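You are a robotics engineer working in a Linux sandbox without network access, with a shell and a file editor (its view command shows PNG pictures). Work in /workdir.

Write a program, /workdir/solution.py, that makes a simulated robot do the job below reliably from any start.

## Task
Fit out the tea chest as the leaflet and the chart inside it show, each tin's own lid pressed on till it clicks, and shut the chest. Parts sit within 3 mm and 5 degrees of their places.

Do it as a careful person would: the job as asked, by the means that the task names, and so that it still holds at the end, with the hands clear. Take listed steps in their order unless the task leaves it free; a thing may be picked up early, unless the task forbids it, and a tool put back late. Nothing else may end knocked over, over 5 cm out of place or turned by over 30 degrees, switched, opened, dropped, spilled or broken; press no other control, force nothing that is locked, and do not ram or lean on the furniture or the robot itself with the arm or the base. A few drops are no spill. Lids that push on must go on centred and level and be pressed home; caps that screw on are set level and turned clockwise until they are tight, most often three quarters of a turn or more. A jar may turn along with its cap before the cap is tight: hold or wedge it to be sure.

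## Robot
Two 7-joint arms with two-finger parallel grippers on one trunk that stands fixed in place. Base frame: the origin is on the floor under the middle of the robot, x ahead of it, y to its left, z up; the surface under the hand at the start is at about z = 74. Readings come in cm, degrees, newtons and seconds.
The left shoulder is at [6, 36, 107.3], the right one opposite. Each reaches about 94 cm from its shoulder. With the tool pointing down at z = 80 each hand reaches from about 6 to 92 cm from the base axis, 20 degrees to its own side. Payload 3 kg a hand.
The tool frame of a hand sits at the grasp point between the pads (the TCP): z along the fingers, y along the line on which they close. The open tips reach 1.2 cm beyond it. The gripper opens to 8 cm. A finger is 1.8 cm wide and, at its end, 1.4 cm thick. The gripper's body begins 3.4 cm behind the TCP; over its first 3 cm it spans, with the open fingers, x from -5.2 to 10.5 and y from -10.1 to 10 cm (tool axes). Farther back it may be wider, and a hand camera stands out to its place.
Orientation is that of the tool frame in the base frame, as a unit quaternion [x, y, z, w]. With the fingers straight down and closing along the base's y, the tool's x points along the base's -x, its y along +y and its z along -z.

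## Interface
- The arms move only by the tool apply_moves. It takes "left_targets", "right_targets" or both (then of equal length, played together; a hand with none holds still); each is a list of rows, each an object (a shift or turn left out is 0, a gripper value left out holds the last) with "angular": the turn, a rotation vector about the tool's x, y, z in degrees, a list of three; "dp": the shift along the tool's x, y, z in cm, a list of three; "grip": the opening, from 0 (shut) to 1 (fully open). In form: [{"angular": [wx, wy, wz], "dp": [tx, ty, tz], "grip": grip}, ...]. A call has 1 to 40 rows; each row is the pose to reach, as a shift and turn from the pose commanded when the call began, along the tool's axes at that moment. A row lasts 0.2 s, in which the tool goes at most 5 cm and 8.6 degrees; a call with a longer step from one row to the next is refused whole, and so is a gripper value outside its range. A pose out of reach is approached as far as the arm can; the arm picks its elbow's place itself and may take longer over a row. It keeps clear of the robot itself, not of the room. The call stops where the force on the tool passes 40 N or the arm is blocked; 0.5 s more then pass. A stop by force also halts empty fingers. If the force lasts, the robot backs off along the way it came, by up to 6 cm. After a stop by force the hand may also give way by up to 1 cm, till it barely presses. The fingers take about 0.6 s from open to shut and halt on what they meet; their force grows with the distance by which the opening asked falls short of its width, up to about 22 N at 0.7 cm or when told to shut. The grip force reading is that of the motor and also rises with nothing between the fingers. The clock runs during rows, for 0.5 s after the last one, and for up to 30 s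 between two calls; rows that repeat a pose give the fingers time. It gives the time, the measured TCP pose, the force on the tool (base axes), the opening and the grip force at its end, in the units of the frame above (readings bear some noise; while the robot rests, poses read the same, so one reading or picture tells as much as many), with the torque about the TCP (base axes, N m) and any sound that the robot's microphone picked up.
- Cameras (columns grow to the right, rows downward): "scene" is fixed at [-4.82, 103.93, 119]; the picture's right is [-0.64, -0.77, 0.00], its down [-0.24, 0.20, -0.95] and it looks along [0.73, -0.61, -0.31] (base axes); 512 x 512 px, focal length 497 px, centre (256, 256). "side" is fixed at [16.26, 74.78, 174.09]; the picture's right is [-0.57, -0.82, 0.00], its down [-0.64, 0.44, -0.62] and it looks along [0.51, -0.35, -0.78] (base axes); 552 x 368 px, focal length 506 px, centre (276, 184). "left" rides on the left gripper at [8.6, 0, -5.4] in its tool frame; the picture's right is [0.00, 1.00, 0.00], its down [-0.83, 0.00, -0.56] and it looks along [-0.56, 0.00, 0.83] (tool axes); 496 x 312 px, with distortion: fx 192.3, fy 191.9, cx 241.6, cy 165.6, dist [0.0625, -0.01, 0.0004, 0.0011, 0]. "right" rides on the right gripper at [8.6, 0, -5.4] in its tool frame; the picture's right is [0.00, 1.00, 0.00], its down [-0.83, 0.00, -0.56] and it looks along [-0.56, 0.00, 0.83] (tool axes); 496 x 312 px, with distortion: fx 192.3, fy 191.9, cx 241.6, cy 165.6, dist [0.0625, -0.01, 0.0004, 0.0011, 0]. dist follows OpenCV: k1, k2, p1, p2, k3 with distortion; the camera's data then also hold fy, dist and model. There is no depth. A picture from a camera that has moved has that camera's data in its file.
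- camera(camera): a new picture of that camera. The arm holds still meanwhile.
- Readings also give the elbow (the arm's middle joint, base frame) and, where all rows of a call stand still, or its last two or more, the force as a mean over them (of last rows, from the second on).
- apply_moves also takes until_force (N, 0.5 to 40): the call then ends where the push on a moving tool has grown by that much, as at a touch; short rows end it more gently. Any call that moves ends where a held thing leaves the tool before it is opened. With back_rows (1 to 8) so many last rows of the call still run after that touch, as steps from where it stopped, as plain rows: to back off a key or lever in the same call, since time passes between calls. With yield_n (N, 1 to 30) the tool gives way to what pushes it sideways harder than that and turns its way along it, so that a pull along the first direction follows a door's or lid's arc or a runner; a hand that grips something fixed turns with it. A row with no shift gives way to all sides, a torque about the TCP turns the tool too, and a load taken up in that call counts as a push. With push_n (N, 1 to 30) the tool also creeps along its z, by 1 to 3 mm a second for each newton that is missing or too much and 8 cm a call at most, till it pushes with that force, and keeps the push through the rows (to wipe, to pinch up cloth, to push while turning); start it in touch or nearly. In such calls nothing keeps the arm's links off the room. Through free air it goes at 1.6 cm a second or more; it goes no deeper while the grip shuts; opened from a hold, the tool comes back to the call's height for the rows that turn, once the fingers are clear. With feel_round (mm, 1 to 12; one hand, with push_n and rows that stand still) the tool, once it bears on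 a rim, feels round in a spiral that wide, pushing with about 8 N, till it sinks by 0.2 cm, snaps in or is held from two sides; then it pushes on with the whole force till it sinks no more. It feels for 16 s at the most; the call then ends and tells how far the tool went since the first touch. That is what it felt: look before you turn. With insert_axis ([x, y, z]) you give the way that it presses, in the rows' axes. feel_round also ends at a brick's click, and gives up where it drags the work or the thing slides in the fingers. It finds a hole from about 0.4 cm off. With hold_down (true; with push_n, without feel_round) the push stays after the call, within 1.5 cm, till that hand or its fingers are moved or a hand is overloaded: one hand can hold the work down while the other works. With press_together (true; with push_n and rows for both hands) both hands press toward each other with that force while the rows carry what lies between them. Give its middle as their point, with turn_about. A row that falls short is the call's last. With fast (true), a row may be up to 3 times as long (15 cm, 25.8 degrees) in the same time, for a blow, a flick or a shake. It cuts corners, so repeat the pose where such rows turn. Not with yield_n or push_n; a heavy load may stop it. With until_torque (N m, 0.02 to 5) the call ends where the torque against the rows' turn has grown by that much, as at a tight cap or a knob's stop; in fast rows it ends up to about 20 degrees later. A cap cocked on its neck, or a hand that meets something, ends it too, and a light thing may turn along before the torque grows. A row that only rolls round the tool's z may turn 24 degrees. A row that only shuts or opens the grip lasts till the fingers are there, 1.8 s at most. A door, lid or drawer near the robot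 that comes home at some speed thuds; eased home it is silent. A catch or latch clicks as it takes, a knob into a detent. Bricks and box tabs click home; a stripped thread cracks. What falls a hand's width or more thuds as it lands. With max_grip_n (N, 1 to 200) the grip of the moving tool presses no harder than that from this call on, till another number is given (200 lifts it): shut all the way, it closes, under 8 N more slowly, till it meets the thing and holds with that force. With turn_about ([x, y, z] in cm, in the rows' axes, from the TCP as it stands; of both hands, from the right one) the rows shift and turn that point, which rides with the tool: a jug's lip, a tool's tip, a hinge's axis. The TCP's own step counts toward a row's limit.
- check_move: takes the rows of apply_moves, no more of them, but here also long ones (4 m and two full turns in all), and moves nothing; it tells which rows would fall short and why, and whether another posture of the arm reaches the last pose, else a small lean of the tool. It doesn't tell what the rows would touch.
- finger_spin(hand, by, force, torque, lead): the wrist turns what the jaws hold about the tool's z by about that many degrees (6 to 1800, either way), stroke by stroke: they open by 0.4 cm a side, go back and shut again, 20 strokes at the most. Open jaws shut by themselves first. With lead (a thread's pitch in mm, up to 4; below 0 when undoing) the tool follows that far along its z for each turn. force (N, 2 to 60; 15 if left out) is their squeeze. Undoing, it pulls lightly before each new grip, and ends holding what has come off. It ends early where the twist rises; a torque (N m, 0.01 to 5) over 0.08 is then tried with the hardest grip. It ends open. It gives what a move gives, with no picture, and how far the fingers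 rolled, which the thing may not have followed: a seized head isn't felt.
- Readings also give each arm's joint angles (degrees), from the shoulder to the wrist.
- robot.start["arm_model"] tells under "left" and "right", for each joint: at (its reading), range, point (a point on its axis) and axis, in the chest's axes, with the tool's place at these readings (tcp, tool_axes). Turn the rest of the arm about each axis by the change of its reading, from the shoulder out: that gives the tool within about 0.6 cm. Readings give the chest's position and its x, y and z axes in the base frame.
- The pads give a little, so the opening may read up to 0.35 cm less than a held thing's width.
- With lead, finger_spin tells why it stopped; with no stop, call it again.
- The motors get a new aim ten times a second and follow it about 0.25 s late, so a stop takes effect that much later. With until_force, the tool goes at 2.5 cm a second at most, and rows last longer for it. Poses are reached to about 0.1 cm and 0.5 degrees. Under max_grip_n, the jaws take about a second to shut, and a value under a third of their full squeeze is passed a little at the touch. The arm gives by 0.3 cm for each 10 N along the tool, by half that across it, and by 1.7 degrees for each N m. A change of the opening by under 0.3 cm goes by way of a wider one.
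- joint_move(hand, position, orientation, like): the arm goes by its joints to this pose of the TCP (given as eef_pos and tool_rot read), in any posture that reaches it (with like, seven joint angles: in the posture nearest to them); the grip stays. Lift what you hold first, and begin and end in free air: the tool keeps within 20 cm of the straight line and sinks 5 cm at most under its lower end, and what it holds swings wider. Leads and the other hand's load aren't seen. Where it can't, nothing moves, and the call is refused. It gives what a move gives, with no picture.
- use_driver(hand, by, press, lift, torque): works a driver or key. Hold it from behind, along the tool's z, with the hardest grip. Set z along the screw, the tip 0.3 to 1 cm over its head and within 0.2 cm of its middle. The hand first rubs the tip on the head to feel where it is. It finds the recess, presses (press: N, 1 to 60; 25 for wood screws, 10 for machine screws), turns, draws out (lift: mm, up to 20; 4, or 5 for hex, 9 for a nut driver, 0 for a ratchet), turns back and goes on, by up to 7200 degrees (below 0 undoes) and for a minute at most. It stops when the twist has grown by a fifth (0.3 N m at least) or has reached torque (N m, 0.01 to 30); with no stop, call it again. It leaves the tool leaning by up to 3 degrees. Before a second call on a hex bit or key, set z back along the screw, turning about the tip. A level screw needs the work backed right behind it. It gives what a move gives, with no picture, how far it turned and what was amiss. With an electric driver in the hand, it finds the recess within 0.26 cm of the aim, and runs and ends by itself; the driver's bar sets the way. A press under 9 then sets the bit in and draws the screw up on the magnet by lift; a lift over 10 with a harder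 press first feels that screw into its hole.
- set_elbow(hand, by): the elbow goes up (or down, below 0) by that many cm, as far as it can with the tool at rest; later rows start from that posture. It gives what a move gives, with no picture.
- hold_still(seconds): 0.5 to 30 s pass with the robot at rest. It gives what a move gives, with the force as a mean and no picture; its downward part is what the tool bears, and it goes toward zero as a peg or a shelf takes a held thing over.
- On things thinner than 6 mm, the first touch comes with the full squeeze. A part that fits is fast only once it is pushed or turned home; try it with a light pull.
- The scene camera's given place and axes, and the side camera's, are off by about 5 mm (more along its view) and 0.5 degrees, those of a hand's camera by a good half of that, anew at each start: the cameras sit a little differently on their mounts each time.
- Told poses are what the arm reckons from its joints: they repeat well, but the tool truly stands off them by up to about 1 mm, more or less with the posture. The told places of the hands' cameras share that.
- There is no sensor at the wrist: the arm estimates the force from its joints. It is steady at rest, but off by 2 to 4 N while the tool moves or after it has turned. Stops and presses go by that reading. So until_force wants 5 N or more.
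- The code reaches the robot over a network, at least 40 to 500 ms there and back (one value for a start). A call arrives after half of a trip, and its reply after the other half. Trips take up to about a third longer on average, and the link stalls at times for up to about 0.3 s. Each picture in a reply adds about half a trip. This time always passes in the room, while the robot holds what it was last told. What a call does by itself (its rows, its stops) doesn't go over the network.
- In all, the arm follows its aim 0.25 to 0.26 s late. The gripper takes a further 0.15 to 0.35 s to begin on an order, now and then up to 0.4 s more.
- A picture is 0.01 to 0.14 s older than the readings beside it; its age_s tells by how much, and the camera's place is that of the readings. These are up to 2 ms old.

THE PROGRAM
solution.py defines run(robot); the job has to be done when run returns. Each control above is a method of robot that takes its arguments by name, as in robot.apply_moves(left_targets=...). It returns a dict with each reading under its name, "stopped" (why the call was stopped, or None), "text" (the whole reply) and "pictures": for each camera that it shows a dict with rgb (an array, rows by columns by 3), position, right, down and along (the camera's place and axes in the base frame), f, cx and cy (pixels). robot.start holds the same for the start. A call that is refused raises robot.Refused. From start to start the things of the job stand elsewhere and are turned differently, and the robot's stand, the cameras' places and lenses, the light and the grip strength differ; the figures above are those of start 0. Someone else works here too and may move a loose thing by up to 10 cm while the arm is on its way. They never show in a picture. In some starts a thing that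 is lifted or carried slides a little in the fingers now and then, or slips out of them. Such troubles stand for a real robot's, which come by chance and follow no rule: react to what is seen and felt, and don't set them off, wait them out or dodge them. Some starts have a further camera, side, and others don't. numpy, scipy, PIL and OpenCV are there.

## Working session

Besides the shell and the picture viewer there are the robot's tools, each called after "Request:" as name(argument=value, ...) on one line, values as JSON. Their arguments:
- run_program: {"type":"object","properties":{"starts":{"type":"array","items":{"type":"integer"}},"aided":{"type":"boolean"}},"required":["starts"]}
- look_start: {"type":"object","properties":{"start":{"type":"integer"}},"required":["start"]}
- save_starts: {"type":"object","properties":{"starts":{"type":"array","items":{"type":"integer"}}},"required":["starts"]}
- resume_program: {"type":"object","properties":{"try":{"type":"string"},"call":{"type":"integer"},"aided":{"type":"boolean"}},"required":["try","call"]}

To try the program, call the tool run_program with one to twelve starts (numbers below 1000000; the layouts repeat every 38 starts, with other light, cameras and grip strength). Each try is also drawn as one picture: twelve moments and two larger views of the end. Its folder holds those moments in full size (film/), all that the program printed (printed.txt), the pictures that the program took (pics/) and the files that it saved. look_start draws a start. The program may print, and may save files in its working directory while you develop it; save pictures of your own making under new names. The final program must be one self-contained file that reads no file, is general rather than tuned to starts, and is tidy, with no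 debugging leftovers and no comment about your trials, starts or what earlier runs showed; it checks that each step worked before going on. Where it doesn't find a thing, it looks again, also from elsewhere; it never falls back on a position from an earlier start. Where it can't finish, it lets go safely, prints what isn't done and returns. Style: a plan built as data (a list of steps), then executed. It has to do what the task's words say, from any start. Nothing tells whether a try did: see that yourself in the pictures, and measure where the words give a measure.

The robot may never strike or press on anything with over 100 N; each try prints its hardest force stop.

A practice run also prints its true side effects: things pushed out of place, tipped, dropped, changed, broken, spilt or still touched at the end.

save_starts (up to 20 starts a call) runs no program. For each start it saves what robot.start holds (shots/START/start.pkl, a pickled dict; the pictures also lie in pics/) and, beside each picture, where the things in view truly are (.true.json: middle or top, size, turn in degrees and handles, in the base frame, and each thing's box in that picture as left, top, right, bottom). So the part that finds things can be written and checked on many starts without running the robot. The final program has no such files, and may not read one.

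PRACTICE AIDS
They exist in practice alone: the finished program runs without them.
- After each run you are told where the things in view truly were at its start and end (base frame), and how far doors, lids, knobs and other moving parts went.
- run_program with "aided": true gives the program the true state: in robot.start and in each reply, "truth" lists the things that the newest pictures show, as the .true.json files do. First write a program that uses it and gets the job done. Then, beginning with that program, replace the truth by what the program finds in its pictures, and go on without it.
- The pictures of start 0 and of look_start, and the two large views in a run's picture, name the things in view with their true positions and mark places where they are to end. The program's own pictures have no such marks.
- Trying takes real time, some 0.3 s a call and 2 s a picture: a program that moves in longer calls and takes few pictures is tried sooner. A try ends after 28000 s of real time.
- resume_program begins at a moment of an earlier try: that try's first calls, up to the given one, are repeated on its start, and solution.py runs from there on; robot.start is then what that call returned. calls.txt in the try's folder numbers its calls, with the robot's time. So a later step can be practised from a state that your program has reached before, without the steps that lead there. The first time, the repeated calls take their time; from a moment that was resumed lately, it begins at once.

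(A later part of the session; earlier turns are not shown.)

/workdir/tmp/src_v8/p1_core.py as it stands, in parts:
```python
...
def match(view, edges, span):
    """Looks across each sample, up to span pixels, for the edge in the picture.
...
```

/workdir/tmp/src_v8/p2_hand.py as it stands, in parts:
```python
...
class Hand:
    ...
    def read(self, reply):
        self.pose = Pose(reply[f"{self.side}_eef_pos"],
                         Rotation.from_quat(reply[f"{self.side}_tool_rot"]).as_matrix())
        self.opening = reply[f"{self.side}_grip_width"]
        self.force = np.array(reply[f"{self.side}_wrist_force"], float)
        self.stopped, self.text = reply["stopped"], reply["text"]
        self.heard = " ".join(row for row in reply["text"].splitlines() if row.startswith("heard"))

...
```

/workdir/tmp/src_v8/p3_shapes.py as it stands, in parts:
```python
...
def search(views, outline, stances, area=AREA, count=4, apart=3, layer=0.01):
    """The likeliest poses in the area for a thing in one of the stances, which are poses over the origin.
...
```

View /workdir/tmp/a.png

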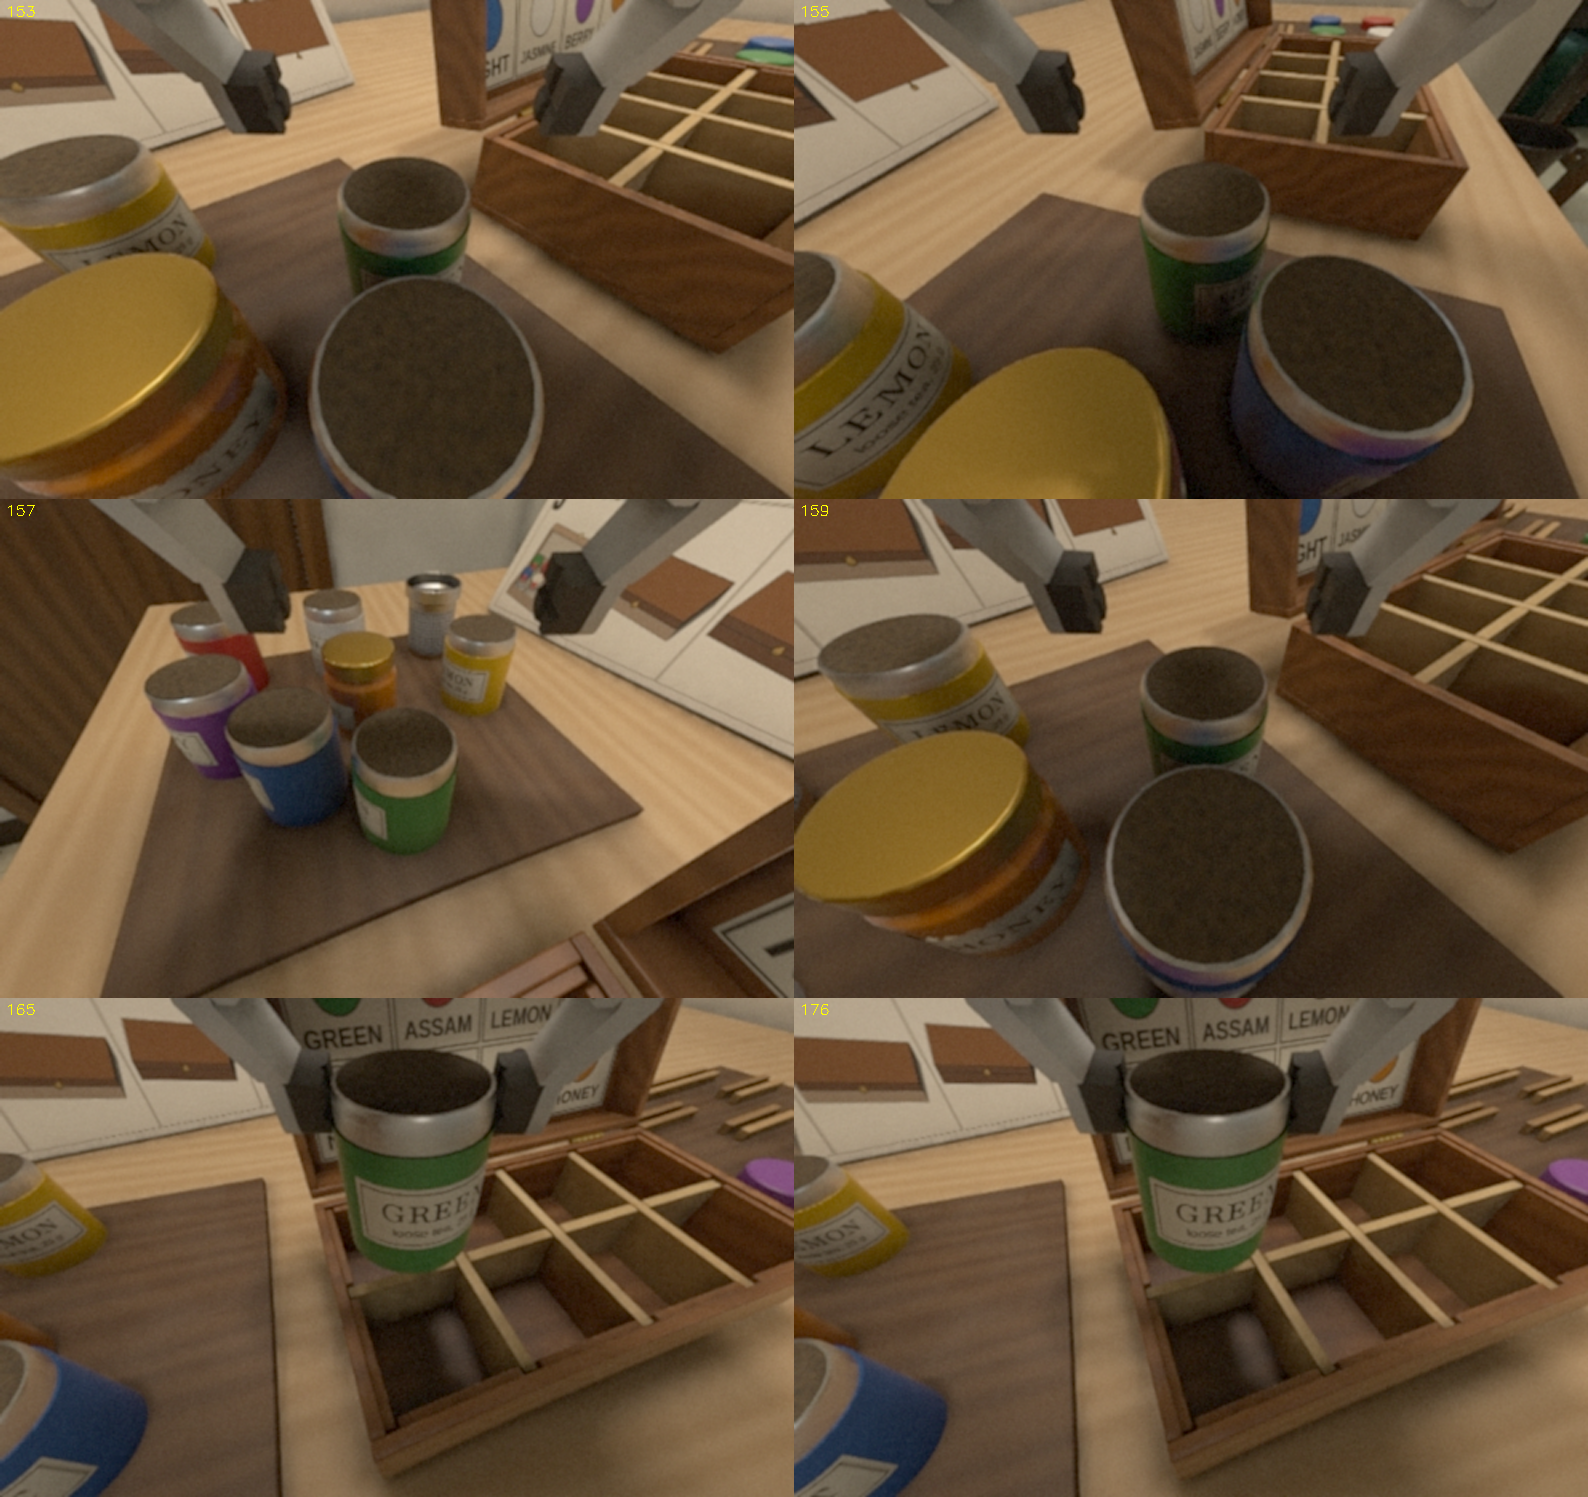

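```bash
cd /workdir && for s in 11 12 14 17 18; do echo "## $s"; grep "held label\|   label\|=== step\|   grip " runs/032_start$s/log.txt | awk '/step 8 /,/step 16 /' | python -c "
import sys,re
o=''
for l in sys.stdin:
    w=l.split()
    if l.startswith('==='): o+='\n'+w[2]+':'
    elif w[0]=='label': o+=' L'+(w[1] if w[1]=='None' else '%.1f'%float(w[1]))
    elif w[0]=='grip': o+=' g%.0f'%float(w[1])
    else: o+=' H%s/%.2f'%(w[2],float(w[3]))
print(o)"; done; awk '/=== step 8 /,/=== step 9 /' runs/032_start14/log.txt | cut -c1-200;  awk '/=== step 16 /,/=== step 17 /' runs/032_start14/log.txt | cut -c1-200 | grep -v "sweep"
```

```text
## 11

8: L-16.0 L-15.8 g-20 H2.5/0.88
9: L0.5 L-1.4 g-40 H-1.0/0.95
10: L15.0 L13.6 g-40 H0.0/0.92
11: g-40
12: L-15.4 L-14.6 g-20 H1.0/0.94
13: L-0.2 L-0.5 g-45 H0.0/0.91
14: L13.6 L14.0 g-45 H-0.5/0.91
15: L-0.3 L-0.3 g-45 H0.5/0.88
16:
## 12

8: L-14.5 L-15.2 g-20 H2.5/0.82
9: L1.3 L-0.2 g-40 H3.0/0.90
10: L15.5 L13.9 g-40 H2.0/0.86
11: g-40
12: L-15.1 L-14.2 g-20 H3.5/0.82
13: L0.2 L0.1 g-45 H1.5/0.86
14: L13.9 L14.6 g-45 H1.5/0.89
15: L1.2 L-0.6 g-45 H2.0/0.84
16:
## 14

8: L-13.0 L-13.0 g-20 H1.0/0.86
9: L3.0 L1.8 g-40 H-0.5/0.90
10: L17.5 L16.1 g-40 H0.5/0.84
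11: g-40
12: L-12.9 L-12.2 g-20 H2.0/0.88
13: L2.4 L1.9 g-45 H-0.5/0.82
14: L16.1 L16.9 g-45 H1.0/0.85
15: L2.0 L2.1 g-45 H0.5/0.79
16:
## 17

8: L-14.4 L-15.2 g-20 H0.0/0.89
9: L1.2 L-0.1 g-40 H-0.5/0.94
10: L15.6 L14.1 g-40 H0.5/0.90
11: g-40
12: L-15.7 L-13.9 g-20 H0.5/0.93
13: L0.5 L0.1 g-45 H-0.5/0.92
14: L14.0 L15.0 g-45 H0.0/0.90
15: L0.3 L0.1 g-45 H0.0/0.85
16:
## 18

8: L-13.2 L-13.4 g-20 H1.0/0.83
9: L2.9 L1.7 g-40 H0.0/0.95
10: L17.4 L16.2 g-40 H0.0/0.90
11: g-40
12: L-13.5 L-12.2 g-20 H2.0/0.92
13: L2.1 L2.0 g-45 H0.0/0.90
14: L15.5 L17.5 g-45 H1.0/0.89
15: L1.7 L1.9 g-45 H-0.5/0.83
16:
=== step 8 after call 133: fill cell 1 of the back row
134 l travel<look_from<find_label n13  p[73.3, 50.9, 84.7] c[-2.43, 20.8, 10.71] h-40 F[1.1, 0.8, 0.9] w7.96   
135 l look look_from<find_label<take_round
      fit#54 stand<spot<find_label [135] d[-0.03, -0.06, -0.04] r[0.0, 0.0, 0.0] -> [73.3, 51.0, 74.87] 0.0 s0.75 n73 
      fit#55 stand<spot<find_label [135] d[0.0, -0.02, 0.0] r[0.0, 0.0, 0.0] -> [73.3, 50.98, 74.91] 0.0 s0.78 n76 
   label -12.973769269007448
136 l travel<look_from<find_label n11  p[73.3, 51.2, 84.6] c[-2.47, 21.04, 10.64] h40 F[1.4, -3.3, -1.9] w7.96   
137 l look look_from<find_label<take_round
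      fit#56 stand<spot<find_label [137] d[-0.02, 0.11, -0.01] r[0.0, 0.0, 0.0] -> [73.28, 51.09, 74.9] 0.0 s0.75 n73 
      fit#57 stand<spot<find_label [137] d[-0.01, -0.01, 0.0] r[0.0, 0.0, 0.0] -> [73.27, 51.08, 74.91] 0.0 s0.77 n75 
   label -13.006652279244406
   grip -20.0 8.000000000000057 1.4861245758826915 0.6364225266460437
138 l travel<look_from<take_round n10  p[73.3, 51.1, 84.3] c[-2.47, 20.98, 10.31] h-33 F[-0.2, 0.1, 2.1] w6.56   
139 l look look_from<take_round<insert
      fit#58 stand<spot<take_round [139] d[-0.01, -0.04, -0.0] r[0.0, 0.0, 0.0] -> [73.26, 51.05, 74.91] -13.0 s0.80 n78 
      fit#59 stand<spot<take_round [139] d[-0.0, 0.0, 0.0] r[0.0, 0.0, 0.0] -> [73.25, 51.05, 74.91] -13.0 s0.79 n77 
140 l take_round<insert<fit_item n1  p[73.2, 51.0, 83.2] c[-2.51, 20.86, 9.21] h-33 F[0.6, 0.1, 0.8] w6.56   
141 l pick<take_round<insert n5 {'until_force': 7} p[73.3, 51.1, 80.8] c[-2.5, 21.0, 6.82] h-33 F[0.0, 0.0, 1.0] w6.56   
142 l grip<seize<pick n1  p[73.2, 51.1, 80.8] c[-2.54, 21.02, 6.84] h-33 F[-0.6, -0.1, 1.3] w4.83   
143 l pick<take_round<insert n3  p[73.2, 51.1, 82.8] c[-2.55, 20.95, 8.83] h-33 F[-0.6, -0.5, -0.8] w4.83   
144 l travel<look_from<insert n8  p[75.6, 39.4, 88.5] c[0.12, 9.33, 14.51] h-22 F[0.6, -1.3, -0.4] w4.83   
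145 l look look_from<insert<fit_item
      fit#60 check_chest<insert<fit_item [145] d[-0.03, 0.0, 0.01] r[0.0, 0.0, -0.0] -> [75.16, 30.05, 74.02] -1.6 s0.69 n179 
      fit#61 check_load<insert<fit_item [145] d[-0.02, 0.0, 0.01] r[-0.1, -0.2, 0.0] -> [75.68, 39.29, 88.54] 158.4 s0.78 n63 
   in hand [-0.14, -0.03, 0.0] [0.1, 2.6, -0.0] 0.78 63
   held label 1.0 0.8587202
146 l insert<fit_item<carry_out n4  p[78.4, 39.3, 85.9] c[2.94, 9.36, 11.88] h-21 F[0.6, 0.0, -0.5] w4.83   
147 l insert<fit_item<carry_out n10 {'until_force': 7} p[78.4, 39.4, 81.2] c[2.97, 9.39, 7.22] h-22 F[1.2, -0.1, 0.1] w4.83   
148 l set_down<insert<fit_item n5 {'until_force': 5} p[78.4, 39.4, 81.0] c[2.97, 9.39, 7.04] h-22 F[-1.5, -0.8, 0.5] w4.83  stopped in row 4 (left hand): F 
149 l grip<let_go<set_down n1  p[78.4, 39.4, 81.0] c[2.97, 9.39, 7.04] h-22 F[-0.4, -0.4, 0.5] w5.71   
150 l set_down<insert<fit_item n5  p[78.4, 39.3, 83.0] c[2.99, 9.38, 9.04] h-22 F[-0.3, 0.4, -1.7] w5.71   
151 l travel<look_from<centre n2  p[76.4, 39.4, 85.3] c[0.93, 9.42, 11.32] h-21 F[-1.1, 0.7, 0.0] w5.71   
152 l look look_from<centre<fit_item
      fit#62 check_chest<centre<fit_item [152] d[-0.0, -0.01, 0.01] r[0.0, 0.0, -0.1] -> [75.16, 30.04, 74.02] -1.7 s0.77 n207 
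      fit#63 centre<fit_item<carry_out [152] d[-0.08, 0.04, 0.0] r[0.0, 0.0, 0.0] -> [78.46, 39.27, 75.01] -1.9 s0.74 n42 
      fit#64 centre<fit_item<carry_out [152] d[-0.25, 0.0, 0.0] r[0.0, 0.0, 0.0] -> [78.64, 39.24, 75.01] -1.9 s0.60 n34 
      fit#65 centre<fit_item<carry_out [152] d[0.21, 0.06, 0.0] r[0.0, 0.0, 0.0] -> [78.41, 39.28, 75.01] -1.9 s0.67 n38 
   off green tin [-0.07, 0.02]
    cpu 0.8
=== step 9 after call 152: fill cell 2 of the back row
=== step 16 after call 287: press the green lid on
   grip 35.0 12.000000000000028 1.2158654300628116 0.4415200120119174
288 l travel<look_from<take_round n8  p[71.5, -4.0, 80.1] c[-2.72, -34.13, 6.05] h-10 F[1.1, 1.4, -1.9] w6.9   
289 l look look_from<take_round<press_on
      fit#155 stand<spot<take_round [289] d[-0.19, -0.12, 0.03] r[0.0, 0.0, 0.0] -> [71.23, -3.84, 74.94] -45.0 s0.93 n57 
      fit#156 stand<spot<take_round [289] d[0.02, 0.01, 0.0] r[0.0, 0.0, 0.0] -> [71.25, -3.84, 74.91] -45.0 s0.95 n58 
290 l take_round<press_on<fit_lid n1  p[71.2, -3.7, 79.0] c[-2.97, -33.89, 5.03] h-10 F[1.7, 0.4, -2.3] w6.9   
291 l pick<take_round<press_on n5 {'until_force': 7} p[71.3, -3.8, 76.5] c[-2.94, -34.0, 2.5] h-10 F[-1.1, 0.1, 1.2] w6.9   
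292 l grip<seize<pick n1  p[71.3, -3.9, 76.5] c[-2.94, -34.03, 2.52] h-10 F[-0.6, 0.7, 1.0] w5.17   
293 l pick<take_round<press_on n3  p[71.2, -3.9, 78.5] c[-2.97, -34.02, 4.47] h-10 F[-2.1, 0.4, -1.5] w5.17   
294 l travel<look_from<press_on n21  p[76.0, 39.2, 87.8] c[0.55, 9.2, 13.82] h33 F[-0.8, -2.0, -0.5] w5.17   
295 l look look_from<press_on<fit_lid
      fit#157 check_chest<press_on<fit_lid [295] d[-0.07, -0.04, 0.02] r[0.0, 0.0, 0.0] -> [75.14, 30.02, 74.03] -1.7 s0.79 n101 
      fit#158 check_load<press_on<fit_lid [295] d[0.01, 0.0, -0.01] r[0.0, 0.1, -0.0] -> [76.02, 39.23, 87.96] -146.8 s0.45 n17 
!!! setback the green lid is not to be seen in the fingers
    cpu 0.5
296 l get_clear<stand_back<recover n4  p[76.1, 39.3, 91.9] c[0.7, 9.32, 17.87] h33 F[-0.5, -1.7, -1.9] w5.17   
      fit#159 survey<recover<carry_out [298, 300, 302, 304] d[0.07, 0.03, 0.0] r[0.0, 0.0, 0.0] -> [75.21, 30.05, 74.01] -1.6 s0.82 n771 
=== step 16 after call 304: press the green lid on
305 l travel<look_from<press_on n17  p[75.9, 39.4, 87.9] c[0.44, 9.37, 13.92] h33 F[0.4, -0.7, -1.6] w5.17   
306 l look look_from<press_on<fit_lid
      fit#160 check_chest<press_on<fit_lid [306] d[-0.06, -0.02, 0.02] r[0.0, 0.0, 0.0] -> [75.14, 30.03, 74.03] -1.6 s0.79 n100 
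      fit#161 check_load<press_on<fit_lid [306] d[0.02, -0.01, -0.02] r[0.0, 0.1, -0.0] -> [75.93, 39.36, 87.98] -146.5 s0.80 n32 
   in hand [0.0, -0.04, -0.05] [0.1, -0.9, -0.0] 0.8 32
      fit#162 press_on<fit_lid<carry_out [306] d[0.02, 0.04, 0.0] r[0.0, 0.0, 0.0] -> [78.46, 39.3, 75.01] -1.8 s0.83 n44 
307 l press_on<fit_lid<carry_out n5  p[78.5, 39.4, 83.3] c[3.07, 9.51, 9.3] h34 F[-0.2, -1.9, -1.4] w5.17   
308 l settle<press_on<fit_lid n1  p[78.5, 39.3, 83.4] c[3.13, 9.33, 9.39] h34 F[-0.4, -0.7, -1.6] w5.17   
309 l settle<press_on<fit_lid n1  p[78.5, 39.2, 83.4] c[3.14, 9.3, 9.35] h33 F[0.6, -1.5, -1.9] w5.17   
310 l press_on<fit_lid<carry_out n12 {'until_force': 7} p[78.6, 39.3, 82.7] c[3.17, 9.33, 8.65] h33 F[-1.2, 0.0, 0.9] w5.17  stopped in row 7 (left hand): F 
311 l press_on<fit_lid<carry_out n1 {'push_n': 15, 'feel_round': 4, 'insert_axis': [0.19573611448459638, -0.0019391293309304197, 0.9806546860459652]} p[78.3, 39.6, 81.7] c[2.92, 9.71, 7.69] h33 F[-0.5
312 l press_on<fit_lid<carry_out n2  p[78.4, 39.7, 81.9] c[2.96, 9.72, 7.87] h33 F[0.0, 1.4, -0.4] w5.17   
313 l settle<set_down<press_on n1  p[78.5, 39.4, 82.0] c[3.12, 9.44, 8.0] h33 F[-1.8, 0.5, 0.1] w5.17   
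314 l settle<set_down<press_on n1  p[78.5, 39.3, 82.0] c[3.06, 9.37, 7.94] h33 F[-1.4, 0.0, -0.3] w5.17   
315 l set_down<press_on<fit_lid n5 {'until_force': 5} p[78.6, 39.3, 81.7] c[3.15, 9.38, 7.7] h33 F[0.7, 0.8, -0.3] w5.17  stopped in row 5 (left hand): F 
316 l grip<let_go<set_down n1  p[78.4, 39.3, 81.7] c[3.04, 9.39, 7.71] h33 F[1.1, 0.3, 0.1] w5.98   
317 l set_down<press_on<fit_lid n5  p[78.5, 39.3, 83.6] c[3.08, 9.4, 9.64] h33 F[2.1, 0.4, -0.3] w5.98   
318 l travel<look_from<centre n2  p[76.5, 39.3, 86.3] c[1.06, 9.31, 12.26] h33 F[0.2, 0.7, 1.1] w5.98   
319 l look look_from<centre<fit_lid
      fit#163 check_chest<centre<fit_lid [319] d[0.03, -0.01, 0.02] r[0.0, 0.0, -0.0] -> [75.17, 30.02, 74.03] -1.6 s0.82 n101 
      fit#164 centre<fit_lid<carry_out [319] d[-0.14, -0.08, 0.0] r[0.0, 0.0, 0.0] -> [78.46, 39.21, 80.21] -1.6 s0.82 n50 
      fit#165 centre<fit_lid<carry_out [319] d[0.21, -0.06, 0.0] r[0.0, 0.0, 0.0] -> [78.45, 39.21, 80.21] -1.6 s0.79 n48 
      fit#166 centre<fit_lid<carry_out [319] d[0.03, 0.23, 0.0] r[0.0, 0.0, 0.0] -> [78.46, 39.2, 80.21] -1.6 s0.80 n49 
   off green lid [-0.08, -0.02]
    cpu 0.3
=== step 17 after call 319: press the red lid on
```

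```bash
cd /workdir && cat > ps.py <<'E'
# ps.py RUN... : lid presses
import sys,re,glob,numpy as np
for pat in sys.argv[1:]:
  for d in sorted(glob.glob(f'runs/{pat}*')):
    L=open(d+'/log.txt').read().split('\n'); print('#####',d); step=''
    C=lambda l: np.array(eval(re.search(r' c(\[[^\]]*\])',l).group(1)))
    for i,l in enumerate(L):
        if l.startswith('==='): step=l.split()[2]
        if re.match(r' *\d+ l press_on',l) and "until_force" in l:
            a,b=C(L[i-1]),C(l); n=L[i+1]; c=C(n); F=re.search(r' F(\[[^\]]*\])',l).group(1)
            t=re.search(r"\['.*",n); 
            print(step,'above',a,'touch',np.round(b-a,2),F,'click' if 'heard' in l else '', 'felt' if 'feel_round' in n else '',np.round(c-b,2), (t.group(0)[:150] if t else ''))
E
python ps.py 032 023; grep -n "feel_round" runs/032_start14/log.txt | head -2; ls runs/032_start14; head -c 600 runs/032_start14/calls.txt
```

```text
##### runs/032_start11
16 above [3.14 9.33 9.42] touch [ 0.03 -0.01 -1.57] [0.8, -0.8, 1.2] click  [0.   0.02 0.19] 
17 above [3.07 3.16 9.48] touch [ 0.09  0.03 -1.53] [0.1, -0.7, 0.2] click  [-0.03 -0.01  0.26] 
18 above [ 3.09 -3.16  9.36] touch [ 0.03  0.07 -1.58] [0.1, 1.8, -0.2] click  [-0.01 -0.02  0.31] 
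19 above [-3.    9.45  9.42] touch [-0.01 -0.05 -1.65] [0.8, -0.4, 0.1] click  [-0.05  0.03  0.2 ] 
20 above [-3.08  3.17  9.3 ] touch [ 0.03 -0.06 -1.56] [0.0, -0.6, -0.4] click  [-0.01  0.02  0.26] 
21 above [-3.07 -2.99  9.31] touch [-0.03 -0.02 -1.56] [-0.1, -1.5, 2.4] click  [ 0.   -0.01  0.29] 
##### runs/032_start12
16 above [3.06 9.33 9.37] touch [ 0.04 -0.02 -1.53] [0.0, 1.8, -1.0] click  [0.02 0.   0.27] 
17 above [3.03 3.08 9.38] touch [ 0.07 -0.04 -1.63] [-0.5, 0.6, 0.9] click  [-0.06  0.07  0.28] 
18 above [ 3.12 -3.08  9.31] touch [ 0.05 -0.01 -1.54] [-0.2, 2.6, -0.4] click  [-0.01 -0.02  0.26] 
19 above [-3.01  9.3   9.4 ] touch [-0.02  0.03 -1.61] [0.0, -1.3, 0.6] click  [-0.04  0.    0.23] 
20 above [-3.16  3.07  9.38] touch [ 0.09  0.05 -1.68] [-0.8, 0.2, -0.9] click  [0.01 0.01 0.31] 
21 above [-3.11 -3.06  9.33] touch [ 0.06 -0.03 -1.58] [-2.2, 0.3, -1.5] click  [-0.07  0.03  0.29] 
##### runs/032_start14
16 above [3.14 9.3  9.35] touch [ 0.03  0.03 -0.7 ] [-1.2, 0.0, 0.9]  felt [-0.25  0.38 -0.96] ['the left tool went since the first touch: [-0.24, 0.38, -0.95]', 'heard: snap']
17 above [3.1  3.09 9.38] touch [ 0.03  0.   -0.68] [1.2, 0.2, -0.8]  felt [-0.16  0.25 -0.92] ['the left tool went since the first touch: [-0.14, 0.28, -0.91]', 'heard: snap']
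18 above [ 3.05 -3.02  9.36] touch [-0.01 -0.09 -1.59] [0.3, 1.4, 1.4] click  [ 0.   -0.03  0.29] 
19 above [-3.16  9.22  9.35] touch [ 0.08  0.09 -1.57] [-0.8, -0.9, -1.2] click  [-0.01  0.    0.16] 
20 above [-3.    3.17  9.41] touch [ 0.02  0.07 -1.63] [1.7, -0.1, 1.4] click  [-0.04  0.    0.24] 
21 above [-3.04 -3.19  9.31] touch [ 0.03 -0.03 -1.53] [1.1, -0.4, 0.4] click  [ 0.02 -0.01  0.33] 
##### runs/032_start16
##### runs/032_start17
16 above [3.05 9.31 9.4 ] touch [ 0.03  0.02 -1.62] [1.5, 1.4, 1.4] click  [-0.03  0.    0.21] 
17 above [2.97 3.16 9.38] touch [ 0.11 -0.04 -1.52] [-1.6, -0.3, 1.9] click  [ 0.   -0.02  0.28] 
18 above [ 3.15 -3.13  9.41] touch [-0.06  0.05 -1.59] [0.9, -0.9, -2.4] click  [ 0.   -0.01  0.19] 
19 above [-3.19  9.36  9.4 ] touch [ 0.05 -0.03 -1.64] [1.1, 0.7, 0.4] click  [-0.02  0.01  0.21] 
20 above [-3.09  3.13  9.45] touch [ 0.03 -0.02 -1.6 ] [0.0, 1.7, 2.4] click  [-0.06  0.    0.34] 
21 above [-3.09 -3.    9.35] touch [-0.06 -0.05 -1.58] [1.6, -1.1, 0.4] click  [0.03 0.01 0.28] 
##### runs/032_start18
16 above [3.12 9.33 9.51] touch [ 0.01  0.02 -1.72] [-0.6, 0.5, 1.2] click  [-0.03 -0.03  0.33] 
17 above [3.05 3.   9.39] touch [ 0.13  0.08 -1.63] [-1.5, -1.2, 1.0] click  [-0.1   0.02  0.29] 
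18 above [ 3.15 -3.12  9.37] touch [-0.03 -0.02 -1.6 ] [1.8, 2.4, 0.3] click  [-0.03 -0.01  0.29] 
19 above [-3.01  9.22  9.37] touch [-0.03  0.08 -0.87] [0.8, -0.3, 0.5]  felt [-0.03  0.14 -0.7 ] ['the left tool went since the first touch: [-0.07, 0.14, -0.11]', 'heard: snap']
20 above [-3.06  2.99  9.42] touch [ 0.03  0.03 -1.58] [-1.0, -0.3, 1.9] click  [0.02 0.01 0.26] 
21 above [-3.22 -3.07  9.47] touch [ 0.05  0.04 -1.55] [1.8, 0.2, 1.3] click  [ 0.   -0.03  0.31] 
##### runs/023_start13
16 above [3.09 9.34 9.61] touch [ 0.03 -0.02 -1.7 ] [0.1, 0.3, 0.2] click  [ 0.   -0.01  0.33] 
17 above [3.01 3.06 9.45] touch [ 0.06 -0.04 -0.78] [0.4, -0.7, 0.4]   [ 0.01  0.06 -0.9 ] ['heard: snap']
17 above [3.07 3.02 8.67] touch [ 0.01  0.06 -0.9 ] [-0.1, 1.1, 11.3] click  [0.   0.02 0.  ] 
18 above [ 3.1  -3.17  9.45] touch [ 0.08  0.09 -1.61] [0.3, -1.4, 0.5] click  [-0.05 -0.05  0.27] 
19 above [-3.11  9.42  9.34] touch [ 0.06 -0.01 -1.51] [-2.0, 0.9, -0.2] click  [-0.02 -0.01  0.27] 
20 above [-3.04  3.12  9.39] touch [-0.06  0.05 -1.6 ] [0.1, 0.5, 1.6] click  [ 0.05 -0.03  0.27] 
21 above [-3.12 -3.06  9.44] touch [ 0.01 -0.07 -1.58] [0.8, 0.7, 2.4] click  [0.04 0.01 0.25] 
##### runs/023_start37
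##### runs/023_start6
16 above [3.03 9.32 9.43] touch [-0.01  0.   -1.54] [0.8, -0.4, 2.3] click  [-0.02 -0.04  0.34] 
17 above [3.12 3.14 9.53] touch [-0.02 -0.05 -1.61] [1.4, -0.6, 1.6] click  [ 0.04 -0.01  0.3 ] 
18 above [ 3.13 -3.15  9.51] touch [-0.06  0.   -1.65] [0.3, 0.8, 2.9] click  [-0.03  0.07  0.3 ] 
19 above [-3.01  9.32  9.42] touch [-0.05  0.01 -1.62] [1.8, -0.3, 0.7] click  [0.06 0.12 0.2 ] 
20 above [-3.19  3.1   9.41] touch [ 0.17 -0.03 -1.64] [0.2, -1.0, 0.7] click  [-0.04 -0.01  0.28] 
21 above [-3.11 -3.15  9.46] touch [-0.04 -0.03 -1.6 ] [0.4, 0.2, 0.1] click  [-0.06 -0.02  0.22] 
##### runs/023_start9
16 above [3.12 9.3  9.42] touch [ 0.    0.05 -1.58] [1.2, -0.6, -0.3] click  [0.   0.04 0.32] 
17 above [3.1  3.19 9.45] touch [ 0.05 -0.06 -1.5 ] [0.3, 1.2, 1.1] click  [-0.02  0.01  0.27] 
18 above [ 2.91 -2.81  9.83] touch [ 0.02 -0.17 -1.83] [0.3, -1.8, 0.5] click  [-0.02  0.03  0.26] 
19 above [-3.12  9.24  9.42] touch [ 0.02 -0.01 -0.67] [0.4, 0.3, 0.3]   [-0.01  0.02 -0.37] 
567:311 l press_on<fit_lid<carry_out n1 {'push_n': 15, 'feel_round': 4, 'insert_axis': [0.19573611448459638, -0.0019391293309304197, 0.9806546860459652]} p[78.3, 39.6, 81.7] c[2.92, 9.71, 7.69] h33 F[-0.5, 1.8, 3.0] w5.17  stopped in row 1 (left hand): it sank and bears again, or is held from two sides; the commanded pose is now the measured one ['the left tool went since the first touch: [-0.24, 0.38, -0.95]', 'heard: snap']
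600:330 l press_on<fit_lid<carry_out n1 {'push_n': 15, 'feel_round': 4, 'insert_axis': [0.2678769444286127, 0.0025757398502751216, 0.9634496915811502]} p[78.2, 33.3, 81.8] c[2.97, 3.34, 7.78] h44 F[1.1, -0.5, -0.3] w5.17  stopped in row 1 (left hand): it sank and bears again, or is held from two sides; the commanded pose is now the measured one ['the left tool went since the first touch: [-0.14, 0.28, -0.91]', 'heard: snap']
calls.txt
film
film.png
fits.pkl
log.txt
pics
printed.txt
solution.py
states.pkl
1 2.6 s apply_moves
2 4.5 s apply_moves
3 4.8 s camera
4 6.8 s apply_moves
5 7.2 s camera
6 9.2 s apply_moves
7 9.6 s camera
8 11.6 s apply_moves
9 11.9 s camera
10 15.3 s apply_moves
11 15.6 s camera
12 18.0 s apply_moves
13 18.3 s camera
14 20.5 s apply_moves
15 20.9 s camera
16 23.5 s apply_moves
17 23.8 s camera
18 26.2 s apply_moves
19 26.6 s camera
20 30.5 s apply_moves
21 33.5 s apply_moves
22 36.3 s apply_moves
23 39.7 s apply_moves
24 40.1 s camera
25 42.5 s apply_moves
26 42.9 s camera
27 45.1 s apply_moves
28 45.5 s camera
29 47.3 s apply_moves
30 47.6 s camera
31 54.8 s apply_movesTraceback (most recent call last):
  File "/workdir/ps.py", line 10, in <module>
    a,b=C(L[i-1]),C(l); n=L[i+1]; c=C(n); F=re.search(r' F(\[[^\]]*\])',l).group(1)
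                                    ~^^^
  File "/workdir/ps.py", line 6, in <lambda>
    C=lambda l: np.array(eval(re.search(r' c(\[[^\]]*\])',l).group(1)))
                              ^^^^^^^^^^^^^^^^^^^^^^^^^^^^^^^^^^^^
AttributeError: 'NoneType' object has no attribute 'group'
```

```bash
cd /workdir && awk '/=== step 8 /,/=== step 9 /' runs/032_start18/log.txt | cut -c1-200 | tail -22; awk '/=== step 16 /,/=== step 18 /' runs/032_start18/log.txt | cut -c1-200 | grep -v "sweep"; grep "   grip" runs/032_start18/log.txt | cut -c1-60; grep -n "RIM\b.*=\|FLOOR.*=\|^TIN\|^LID\|^JAR\|^INFUSER" src/p3_shapes.py
```

```text
148 l pick<take_round<insert n3  p[73.6, 49.5, 82.9] c[-0.63, 21.29, 8.87] h-33 F[0.9, 1.5, -1.8] w4.8   
149 l travel<look_from<insert n8  p[72.3, 37.6, 88.6] c[0.14, 9.3, 14.51] h-30 F[-0.6, 0.2, -1.0] w4.8   
150 l look look_from<insert<fit_item
      fit#60 check_chest<insert<fit_item [150] d[0.01, -0.04, 0.02] r[0.0, 0.0, -0.0] -> [70.62, 28.4, 74.08] -9.9 s0.64 n167 
      fit#61 check_load<insert<fit_item [150] d[0.01, -0.01, -0.01] r[-0.1, -0.1, 0.0] -> [72.27, 37.58, 88.61] 149.8 s0.84 n66 
   in hand [0.05, -0.03, -0.05] [-0.1, -0.3, 0.0] 0.84 66
   held label 1.0 0.83296794
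151 l insert<fit_item<carry_out n4  p[75.4, 36.9, 86.0] c[3.21, 9.2, 11.99] h-30 F[0.1, -0.3, -1.7] w4.8   
152 l insert<fit_item<carry_out n10 {'until_force': 7} p[75.4, 37.0, 81.4] c[3.19, 9.31, 7.32] h-30 F[1.3, 0.8, 0.8] w4.8   
153 l settle<set_down<insert n1  p[75.3, 37.0, 81.2] c[3.17, 9.32, 7.12] h-30 F[1.1, 0.0, 0.5] w4.8   
154 l settle<set_down<insert n1  p[75.3, 37.0, 81.3] c[3.16, 9.33, 7.21] h-30 F[1.5, 0.2, 1.4] w4.8   
155 l set_down<insert<fit_item n5 {'until_force': 5} p[75.3, 37.0, 81.1] c[3.18, 9.26, 7.01] h-30 F[-0.2, 0.3, -0.1] w4.8  stopped in row 5 (left hand): F 
156 l grip<let_go<set_down n1  p[75.3, 37.0, 81.1] c[3.18, 9.26, 7.0] h-30 F[-0.8, 0.1, -0.5] w5.7   
157 l set_down<insert<fit_item n4  p[75.4, 37.0, 83.0] c[3.22, 9.29, 8.98] h-30 F[-0.8, -1.0, -1.1] w5.7   
158 l travel<look_from<centre n2  p[73.3, 37.3, 85.5] c[1.14, 9.24, 11.46] h-30 F[-0.3, -0.2, -1.4] w5.7   
159 l look look_from<centre<fit_item
      fit#62 check_chest<centre<fit_item [159] d[-0.07, 0.05, 0.04] r[0.0, 0.0, 0.0] -> [70.56, 28.47, 74.1] -9.8 s0.76 n200 
      fit#63 centre<fit_item<carry_out [159] d[-0.01, -0.05, 0.0] r[0.0, 0.0, 0.0] -> [75.13, 37.07, 75.06] -10.1 s0.68 n39 
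      fit#64 centre<fit_item<carry_out [159] d[-0.12, -0.02, 0.0] r[0.0, 0.0, 0.0] -> [75.38, 37.12, 75.06] -10.1 s0.53 n30 
   off green tin [-0.06, -0.05]
    cpu 0.9
=== step 9 after call 159: fill cell 2 of the back row
=== step 16 after call 314: press the green lid on
   grip 40.0 12.000000000000028 1.2158654300628116 0.4945941618915972
315 l travel<look_from<take_round n8  p[71.5, -3.1, 80.2] c[6.27, -30.86, 6.12] h-10 F[0.8, -1.6, 0.4] w6.91   
316 l look look_from<take_round<press_on
      fit#162 stand<spot<take_round [316] d[-0.14, -0.05, 0.06] r[0.0, 0.0, 0.0] -> [71.4, -2.99, 75.02] -50.0 s1.00 n60 
      fit#163 stand<spot<take_round [316] d[0.03, 0.03, 0.0] r[0.0, 0.0, 0.0] -> [71.44, -2.99, 74.96] -50.0 s1.00 n60 
317 l take_round<press_on<fit_lid n1  p[71.4, -3.1, 79.0] c[6.19, -30.85, 4.89] h-10 F[0.1, -2.5, -0.3] w6.91   
318 l pick<take_round<press_on n5 {'until_force': 7} p[71.4, -3.1, 76.6] c[6.18, -30.85, 2.57] h-10 F[0.6, -0.7, -0.3] w6.91   
319 l grip<seize<pick n1  p[71.4, -3.1, 76.6] c[6.18, -30.85, 2.58] h-10 F[0.0, -1.0, -0.8] w5.09   
320 l pick<take_round<press_on n3  p[71.4, -3.1, 78.6] c[6.2, -30.87, 4.59] h-10 F[-0.8, -0.8, 0.4] w5.09   
321 l travel<look_from<press_on n24  p[72.8, 37.4, 88.0] c[0.63, 9.3, 13.96] h30 F[-0.3, -0.7, 0.3] w5.09   
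322 l look look_from<press_on<fit_lid
      fit#164 check_chest<press_on<fit_lid [322] d[-0.05, 0.05, 0.0] r[0.0, 0.0, -0.2] -> [70.56, 28.44, 74.06] -10.0 s0.96 n105 
      fit#165 check_load<press_on<fit_lid [322] d[0.02, -0.01, -0.02] r[0.1, 0.0, -0.0] -> [72.77, 37.38, 88.1] -149.7 s0.76 n29 
   in hand [0.04, -0.03, -0.09] [0.3, -1.2, -0.1] 0.76 29
      fit#166 press_on<fit_lid<carry_out [322] d[-0.01, 0.08, 0.0] r[0.0, 0.0, 0.0] -> [75.16, 37.11, 75.06] -10.3 s0.90 n45 
323 l press_on<fit_lid<carry_out n5  p[75.2, 37.1, 83.5] c[3.05, 9.35, 9.47] h30 F[1.0, -1.7, 0.1] w5.09   
324 l settle<press_on<fit_lid n1  p[75.2, 37.1, 83.4] c[3.11, 9.33, 9.34] h30 F[0.8, -1.9, -1.7] w5.09   
325 l settle<press_on<fit_lid n1  p[75.2, 37.1, 83.6] c[3.12, 9.33, 9.51] h30 F[0.6, -2.3, -0.9] w5.09   
326 l press_on<fit_lid<carry_out n13 {'until_force': 7} p[75.3, 37.1, 81.8] c[3.13, 9.35, 7.79] h30 F[-0.6, 0.5, 1.2] w5.09  stopped in row 11 (left hand): F ['heard: snap']
327 l press_on<fit_lid<carry_out n2  p[75.2, 37.1, 82.2] c[3.1, 9.32, 8.12] h30 F[0.7, -0.1, 0.6] w5.09   
328 l settle<set_down<press_on n1  p[75.2, 37.1, 82.2] c[3.11, 9.33, 8.12] h30 F[0.1, 0.0, 0.6] w5.09   
329 l settle<set_down<press_on n1  p[75.2, 37.1, 82.0] c[3.12, 9.33, 7.98] h30 F[-0.2, -0.6, 0.3] w5.09   
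330 l set_down<press_on<fit_lid n4 {'until_force': 5} p[75.2, 37.1, 81.9] c[3.13, 9.32, 7.81] h30 F[-0.1, 0.4, 1.1] w5.09  stopped in row 4 (left hand): F 
331 l grip<let_go<set_down n1  p[75.3, 37.1, 81.9] c[3.14, 9.32, 7.81] h30 F[0.0, 0.5, 0.9] w5.98   
332 l set_down<press_on<fit_lid n5  p[75.2, 37.1, 83.8] c[3.1, 9.36, 9.79] h30 F[0.2, -0.1, 0.1] w5.98   
   note tight [0.47] 1.69
333 l travel<look_from<centre n2  p[73.3, 37.4, 86.3] c[1.12, 9.34, 12.28] h30 F[0.3, 1.1, -0.9] w5.98   
334 l look look_from<centre<fit_lid
      fit#167 check_chest<centre<fit_lid [334] d[0.06, -0.01, 0.01] r[0.0, 0.0, 0.1] -> [70.61, 28.42, 74.07] -9.9 s0.92 n90 
      fit#168 centre<fit_lid<carry_out [334] d[0.15, 0.04, 0.0] r[0.0, 0.0, 0.0] -> [75.26, 36.75, 80.26] -9.9 s0.83 n50 
      fit#169 centre<fit_lid<carry_out [334] d[-0.19, -0.02, 0.0] r[0.0, 0.0, 0.0] -> [75.26, 36.75, 80.26] -9.9 s0.85 n51 
   off green lid [0.06, -0.3]
335 l centre<fit_lid<carry_out n3  p[75.3, 36.8, 84.1] c[3.15, 9.02, 10.08] h30 F[-0.5, -0.1, 1.1] w5.98   
336 l pick<centre<fit_lid n5 {'until_force': 7} p[75.3, 36.8, 81.8] c[3.16, 9.02, 7.73] h30 F[0.0, -0.8, -0.6] w5.98   
337 l grip<seize<pick n1  p[75.3, 36.8, 81.8] c[3.17, 9.03, 7.73] h30 F[0.4, -0.6, -0.5] w5.06   
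338 l pick<centre<fit_lid n1  p[75.3, 36.8, 82.0] c[3.18, 9.04, 7.92] h30 F[0.0, -0.1, -2.4] w5.06   
339 l settle<set_down<centre n1  p[75.3, 37.0, 82.0] c[3.15, 9.23, 7.96] h30 F[0.1, -0.5, -2.4] w5.06   
340 l settle<set_down<centre n1  p[75.2, 37.1, 82.1] c[3.05, 9.31, 8.01] h30 F[0.6, -1.6, -1.5] w5.06   
341 l set_down<centre<fit_lid n5 {'until_force': 5} p[75.3, 37.0, 81.8] c[3.14, 9.25, 7.71] h30 F[-1.0, 0.6, 1.3] w5.06  stopped in row 5 (left hand): F 
342 l grip<let_go<set_down n1  p[75.3, 37.0, 81.8] c[3.14, 9.25, 7.7] h30 F[-1.0, 0.7, 1.2] w5.98   
343 l set_down<centre<fit_lid n5  p[75.3, 37.0, 83.8] c[3.11, 9.3, 9.71] h30 F[-1.2, 2.0, -0.5] w5.98   
   note tight [0.47] 1.77
344 l travel<look_from<centre n2  p[73.3, 37.4, 86.3] c[1.11, 9.29, 12.25] h30 F[-0.4, 0.7, 0.6] w5.98   
345 l look look_from<centre<fit_lid
      fit#170 check_chest<centre<fit_lid [345] d[-0.03, -0.03, 0.03] r[0.0, 0.0, 0.0] -> [70.58, 28.4, 74.09] -9.8 s0.92 n89 
      fit#171 centre<fit_lid<carry_out [345] d[0.05, -0.04, 0.0] r[0.0, 0.0, 0.0] -> [75.28, 36.91, 80.26] -9.8 s0.82 n50 
      fit#172 centre<fit_lid<carry_out [345] d[-0.29, -0.11, 0.0] r[0.0, 0.0, 0.0] -> [75.28, 36.91, 80.26] -9.8 s0.80 n49 
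      fit#173 centre<fit_lid<carry_out [345] d[0.17, 0.28, 0.0] r[0.0, 0.0, 0.0] -> [75.28, 36.91, 80.26] -9.8 s0.80 n49 
      fit#174 centre<fit_lid<carry_out [345] d[-0.17, 0.21, 0.0] r[0.0, 0.0, 0.0] -> [75.29, 36.9, 80.26] -9.8 s0.80 n49 
   off green lid [0.08, -0.1]
    cpu 0.8
=== step 17 after call 345: press the red lid on
   grip 45.00000000000001 15.999999999999972 1.1278766793089887 0.47654572160654807
346 l travel<look_from<take_round n14  p[62.9, -12.2, 80.0] c[-0.63, -41.32, 5.93] h-10 F[-1.9, 2.5, 0.2] w6.88   
347 l look look_from<take_round<press_on
      fit#175 stand<spot<take_round [347] d[-0.1, 0.02, 0.05] r[0.0, 0.0, 0.0] -> [62.74, -12.13, 75.01] -55.0 s0.98 n60 
      fit#176 stand<spot<take_round [347] d[0.03, 0.03, 0.0] r[0.0, 0.0, 0.0] -> [62.78, -12.14, 74.96] -55.0 s0.92 n56 
348 l take_round<press_on<fit_lid n1  p[62.8, -12.2, 79.0] c[-0.73, -41.28, 4.95] h-10 F[-1.1, 3.0, -0.5] w6.88   
349 l pick<take_round<press_on n5 {'until_force': 7} p[62.8, -12.1, 76.6] c[-0.76, -41.26, 2.5] h-10 F[-2.6, 1.6, 0.9] w6.88   
350 l grip<seize<pick n1  p[62.8, -12.1, 76.6] c[-0.77, -41.25, 2.5] h-10 F[-0.8, 1.1, 1.0] w5.09   
351 l pick<take_round<press_on n3  p[62.8, -12.1, 78.6] c[-0.77, -41.27, 4.56] h-10 F[-0.2, -0.4, 0.6] w5.09   
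352 l travel<look_from<press_on n21  p[71.6, 31.3, 87.8] c[0.47, 3.04, 13.73] h35 F[-0.8, -2.5, -0.1] w5.09   
353 l look look_from<press_on<fit_lid
      fit#177 check_chest<press_on<fit_lid [353] d[0.02, 0.07, -0.01] r[0.0, 0.0, -0.0] -> [70.61, 28.46, 74.05] -9.9 s0.92 n112 
      fit#178 check_load<press_on<fit_lid [353] d[-0.01, -0.0, 0.0] r[-0.1, 0.1, 0.0] -> [71.63, 31.35, 87.82] -145.1 s0.72 n28 
   in hand [-0.09, -0.01, -0.01] [-0.3, -1.7, 0.1] 0.72 28
      fit#179 press_on<fit_lid<carry_out [353] d[-0.05, 0.05, 0.0] r[0.0, 0.0, 0.0] -> [74.16, 31.03, 75.06] -10.0 s0.77 n44 
354 l press_on<fit_lid<carry_out n5  p[74.2, 31.0, 83.4] c[3.07, 3.16, 9.39] h35 F[0.0, -0.6, 0.0] w5.09   
355 l settle<press_on<fit_lid n1  p[74.0, 31.0, 83.4] c[2.96, 3.08, 9.39] h35 F[0.0, -1.4, 0.1] w5.09   
356 l settle<press_on<fit_lid n1  p[74.1, 30.9, 83.4] c[3.05, 3.0, 9.39] h35 F[0.3, -1.1, -0.5] w5.09   
357 l press_on<fit_lid<carry_out n13 {'until_force': 7} p[74.3, 31.0, 81.8] c[3.18, 3.08, 7.76] h35 F[-1.5, -1.2, 1.0] w5.09  stopped in row 12 (left hand): F ['heard: snap']
358 l press_on<fit_lid<carry_out n1  p[74.2, 31.0, 82.1] c[3.08, 3.1, 8.05] h35 F[0.2, -1.6, -0.3] w5.09   
359 l set_down<press_on<fit_lid n5 {'until_force': 5} p[74.2, 31.0, 81.8] c[3.15, 3.09, 7.77] h35 F[-0.7, 0.9, 0.6] w5.09  stopped in row 5 (left hand): F 
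360 l grip<let_go<set_down n1  p[74.2, 31.0, 81.8] c[3.15, 3.08, 7.77] h35 F[-0.8, 0.4, 1.0] w5.98   
361 l set_down<press_on<fit_lid n5  p[74.2, 31.0, 83.8] c[3.1, 3.13, 9.73] h35 F[-1.0, 0.8, 0.2] w5.98   
   note tight [0.33] 1.59
362 l travel<look_from<centre n2  p[72.1, 31.3, 86.3] c[0.97, 3.04, 12.23] h35 F[-1.1, 0.7, 1.0] w5.98   
363 l look look_from<centre<fit_lid
      fit#180 check_chest<centre<fit_lid [363] d[-0.02, -0.05, 0.03] r[0.0, 0.0, 0.0] -> [70.58, 28.42, 74.09] -9.9 s0.90 n114 
      fit#181 centre<fit_lid<carry_out [363] d[0.13, -0.32, 0.0] r[0.0, 0.0, 0.0] -> [74.34, 30.61, 80.26] -10.0 s0.74 n45 
      fit#182 centre<fit_lid<carry_out [363] d[-0.08, -0.32, 0.0] r[0.0, 0.0, 0.0] -> [74.48, 30.64, 80.26] -10.0 s0.54 n33 
      fit#183 centre<fit_lid<carry_out [363] d[0.25, -0.01, 0.0] r[0.0, 0.0, 0.0] -> [74.34, 30.59, 80.26] -10.0 s0.75 n46 
      fit#184 centre<fit_lid<carry_out [363] d[-0.08, -0.07, 0.0] r[0.0, 0.0, 0.0] -> [74.35, 30.59, 80.26] -10.0 s0.75 n46 
   off red lid [0.23, -0.32]
364 l centre<fit_lid<carry_out n3  p[74.3, 30.6, 84.1] c[3.34, 2.74, 10.03] h35 F[-1.3, 0.2, 2.0] w5.98   
365 l pick<centre<fit_lid n5 {'until_force': 7} p[74.3, 30.6, 81.8] c[3.33, 2.76, 7.77] h35 F[1.2, -1.0, 0.2] w5.98   
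366 l grip<seize<pick n1  p[74.3, 30.6, 81.9] c[3.26, 2.76, 7.8] h35 F[-0.2, -0.9, 0.0] w5.09   
367 l pick<centre<fit_lid n1  p[74.3, 30.6, 82.0] c[3.25, 2.77, 7.95] h35 F[0.7, -1.5, -0.3] w5.09   
368 l settle<set_down<centre n1  p[74.2, 30.8, 82.1] c[3.14, 2.99, 8.01] h35 F[0.3, -0.8, -0.6] w5.09   
369 l settle<set_down<centre n1  p[74.3, 30.9, 82.1] c[3.21, 3.05, 8.0] h35 F[-0.3, -1.3, -0.5] w5.09   
370 l set_down<centre<fit_lid n5 {'until_force': 5} p[74.2, 30.9, 81.8] c[3.16, 3.1, 7.79] h35 F[0.5, 1.7, 0.8] w5.09  stopped in row 5 (left hand): F 
371 l grip<let_go<set_down n1  p[74.2, 30.9, 81.8] c[3.16, 3.1, 7.79] h35 F[-0.1, 1.6, 0.5] w5.98   
372 l set_down<centre<fit_lid n5  p[74.2, 31.0, 83.8] c[3.12, 3.11, 9.73] h35 F[1.1, -0.6, 0.5] w5.98   
   note tight [0.33] 1.57
373 l travel<look_from<centre n2  p[72.2, 31.3, 86.4] c[1.08, 3.1, 12.31] h35 F[0.6, 0.3, 0.9] w5.98   
374 l look look_from<centre<fit_lid
      fit#185 check_chest<centre<fit_lid [374] d[0.02, -0.01, 0.01] r[0.0, 0.0, 0.0] -> [70.6, 28.41, 74.07] -9.8 s0.92 n119 
      fit#186 centre<fit_lid<carry_out [374] d[0.08, 0.03, 0.0] r[0.0, 0.0, 0.0] -> [74.33, 30.94, 80.26] -10.0 s0.72 n44 
      fit#187 centre<fit_lid<carry_out [374] d[-0.15, 0.01, 0.0] r[0.0, 0.0, 0.0] -> [74.46, 30.96, 80.26] -10.0 s0.52 n32 
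      fit#188 centre<fit_lid<carry_out [374] d[-0.04, -0.29, 0.0] r[0.0, 0.0, 0.0] -> [74.34, 30.95, 80.26] -10.0 s0.75 n46 
   off red lid [0.15, 0.04]
    cpu 0.7
=== step 18 after call 374: press the yellow lid on
   grip -20.0 8.000000000000057 1.5588145733785819 0.6364225
   grip -40.0 15.999999999999972 2.303199534773502 0.4546763
   grip -40.0 12.000000000000028 0.6944224629843001 0.480768
   grip -40.0 12.000000000000028 1.0171282814105638 0.459034
   grip -20.0 8.000000000000057 1.3027624235044644 0.6364225
   grip -45.0 8.0 2.722696548439703 0.6364225266460295
   grip -45.0 8.0 3.3195696280559095 0.6364225266460153
   grip -45.0 8.0 7.59963225130474 0.6364225266460295
   grip 40.0 12.000000000000028 1.2158654300628116 0.4945941
   grip 45.00000000000001 15.999999999999972 1.1278766793089
   grip -45.00000000000001 15.999999999999972 0.392968406804
   grip -45.00000000000001 12.000000000000028 1.320724941072
   grip -45.00000000000001 12.000000000000028 3.929151716885
   grip -45.00000000000001 12.000000000000028 0.535912456993
59:RIM, LINER, FLOOR = 5.4, 5.19, 1.0
289:TIN = Round(6.2, 2.5, (2.19, 6.25), ((2.27, 4.94), (2.5, 0.11)), ((2.52, 0.4, 4.8),))
290:JAR = Round(6.4, 2.4, (2.27, 6.4), ((2.27, 5.32), (2.35, 0.22)), ((2.37, 0.6, 4.2),))
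291:INFUSER = Round(6.6, 2.5, (2.37, 6.61), ((2.28, 4.88),), ((2.49, 5.5, 6.4), (2.25, 0.8, 4.0)),
293:LID = Round(1.4, 2.65, (2.62, 1.35), ((2.59, 0.05),), ((2.6, 0.2, 1.2),), 1.05)
```

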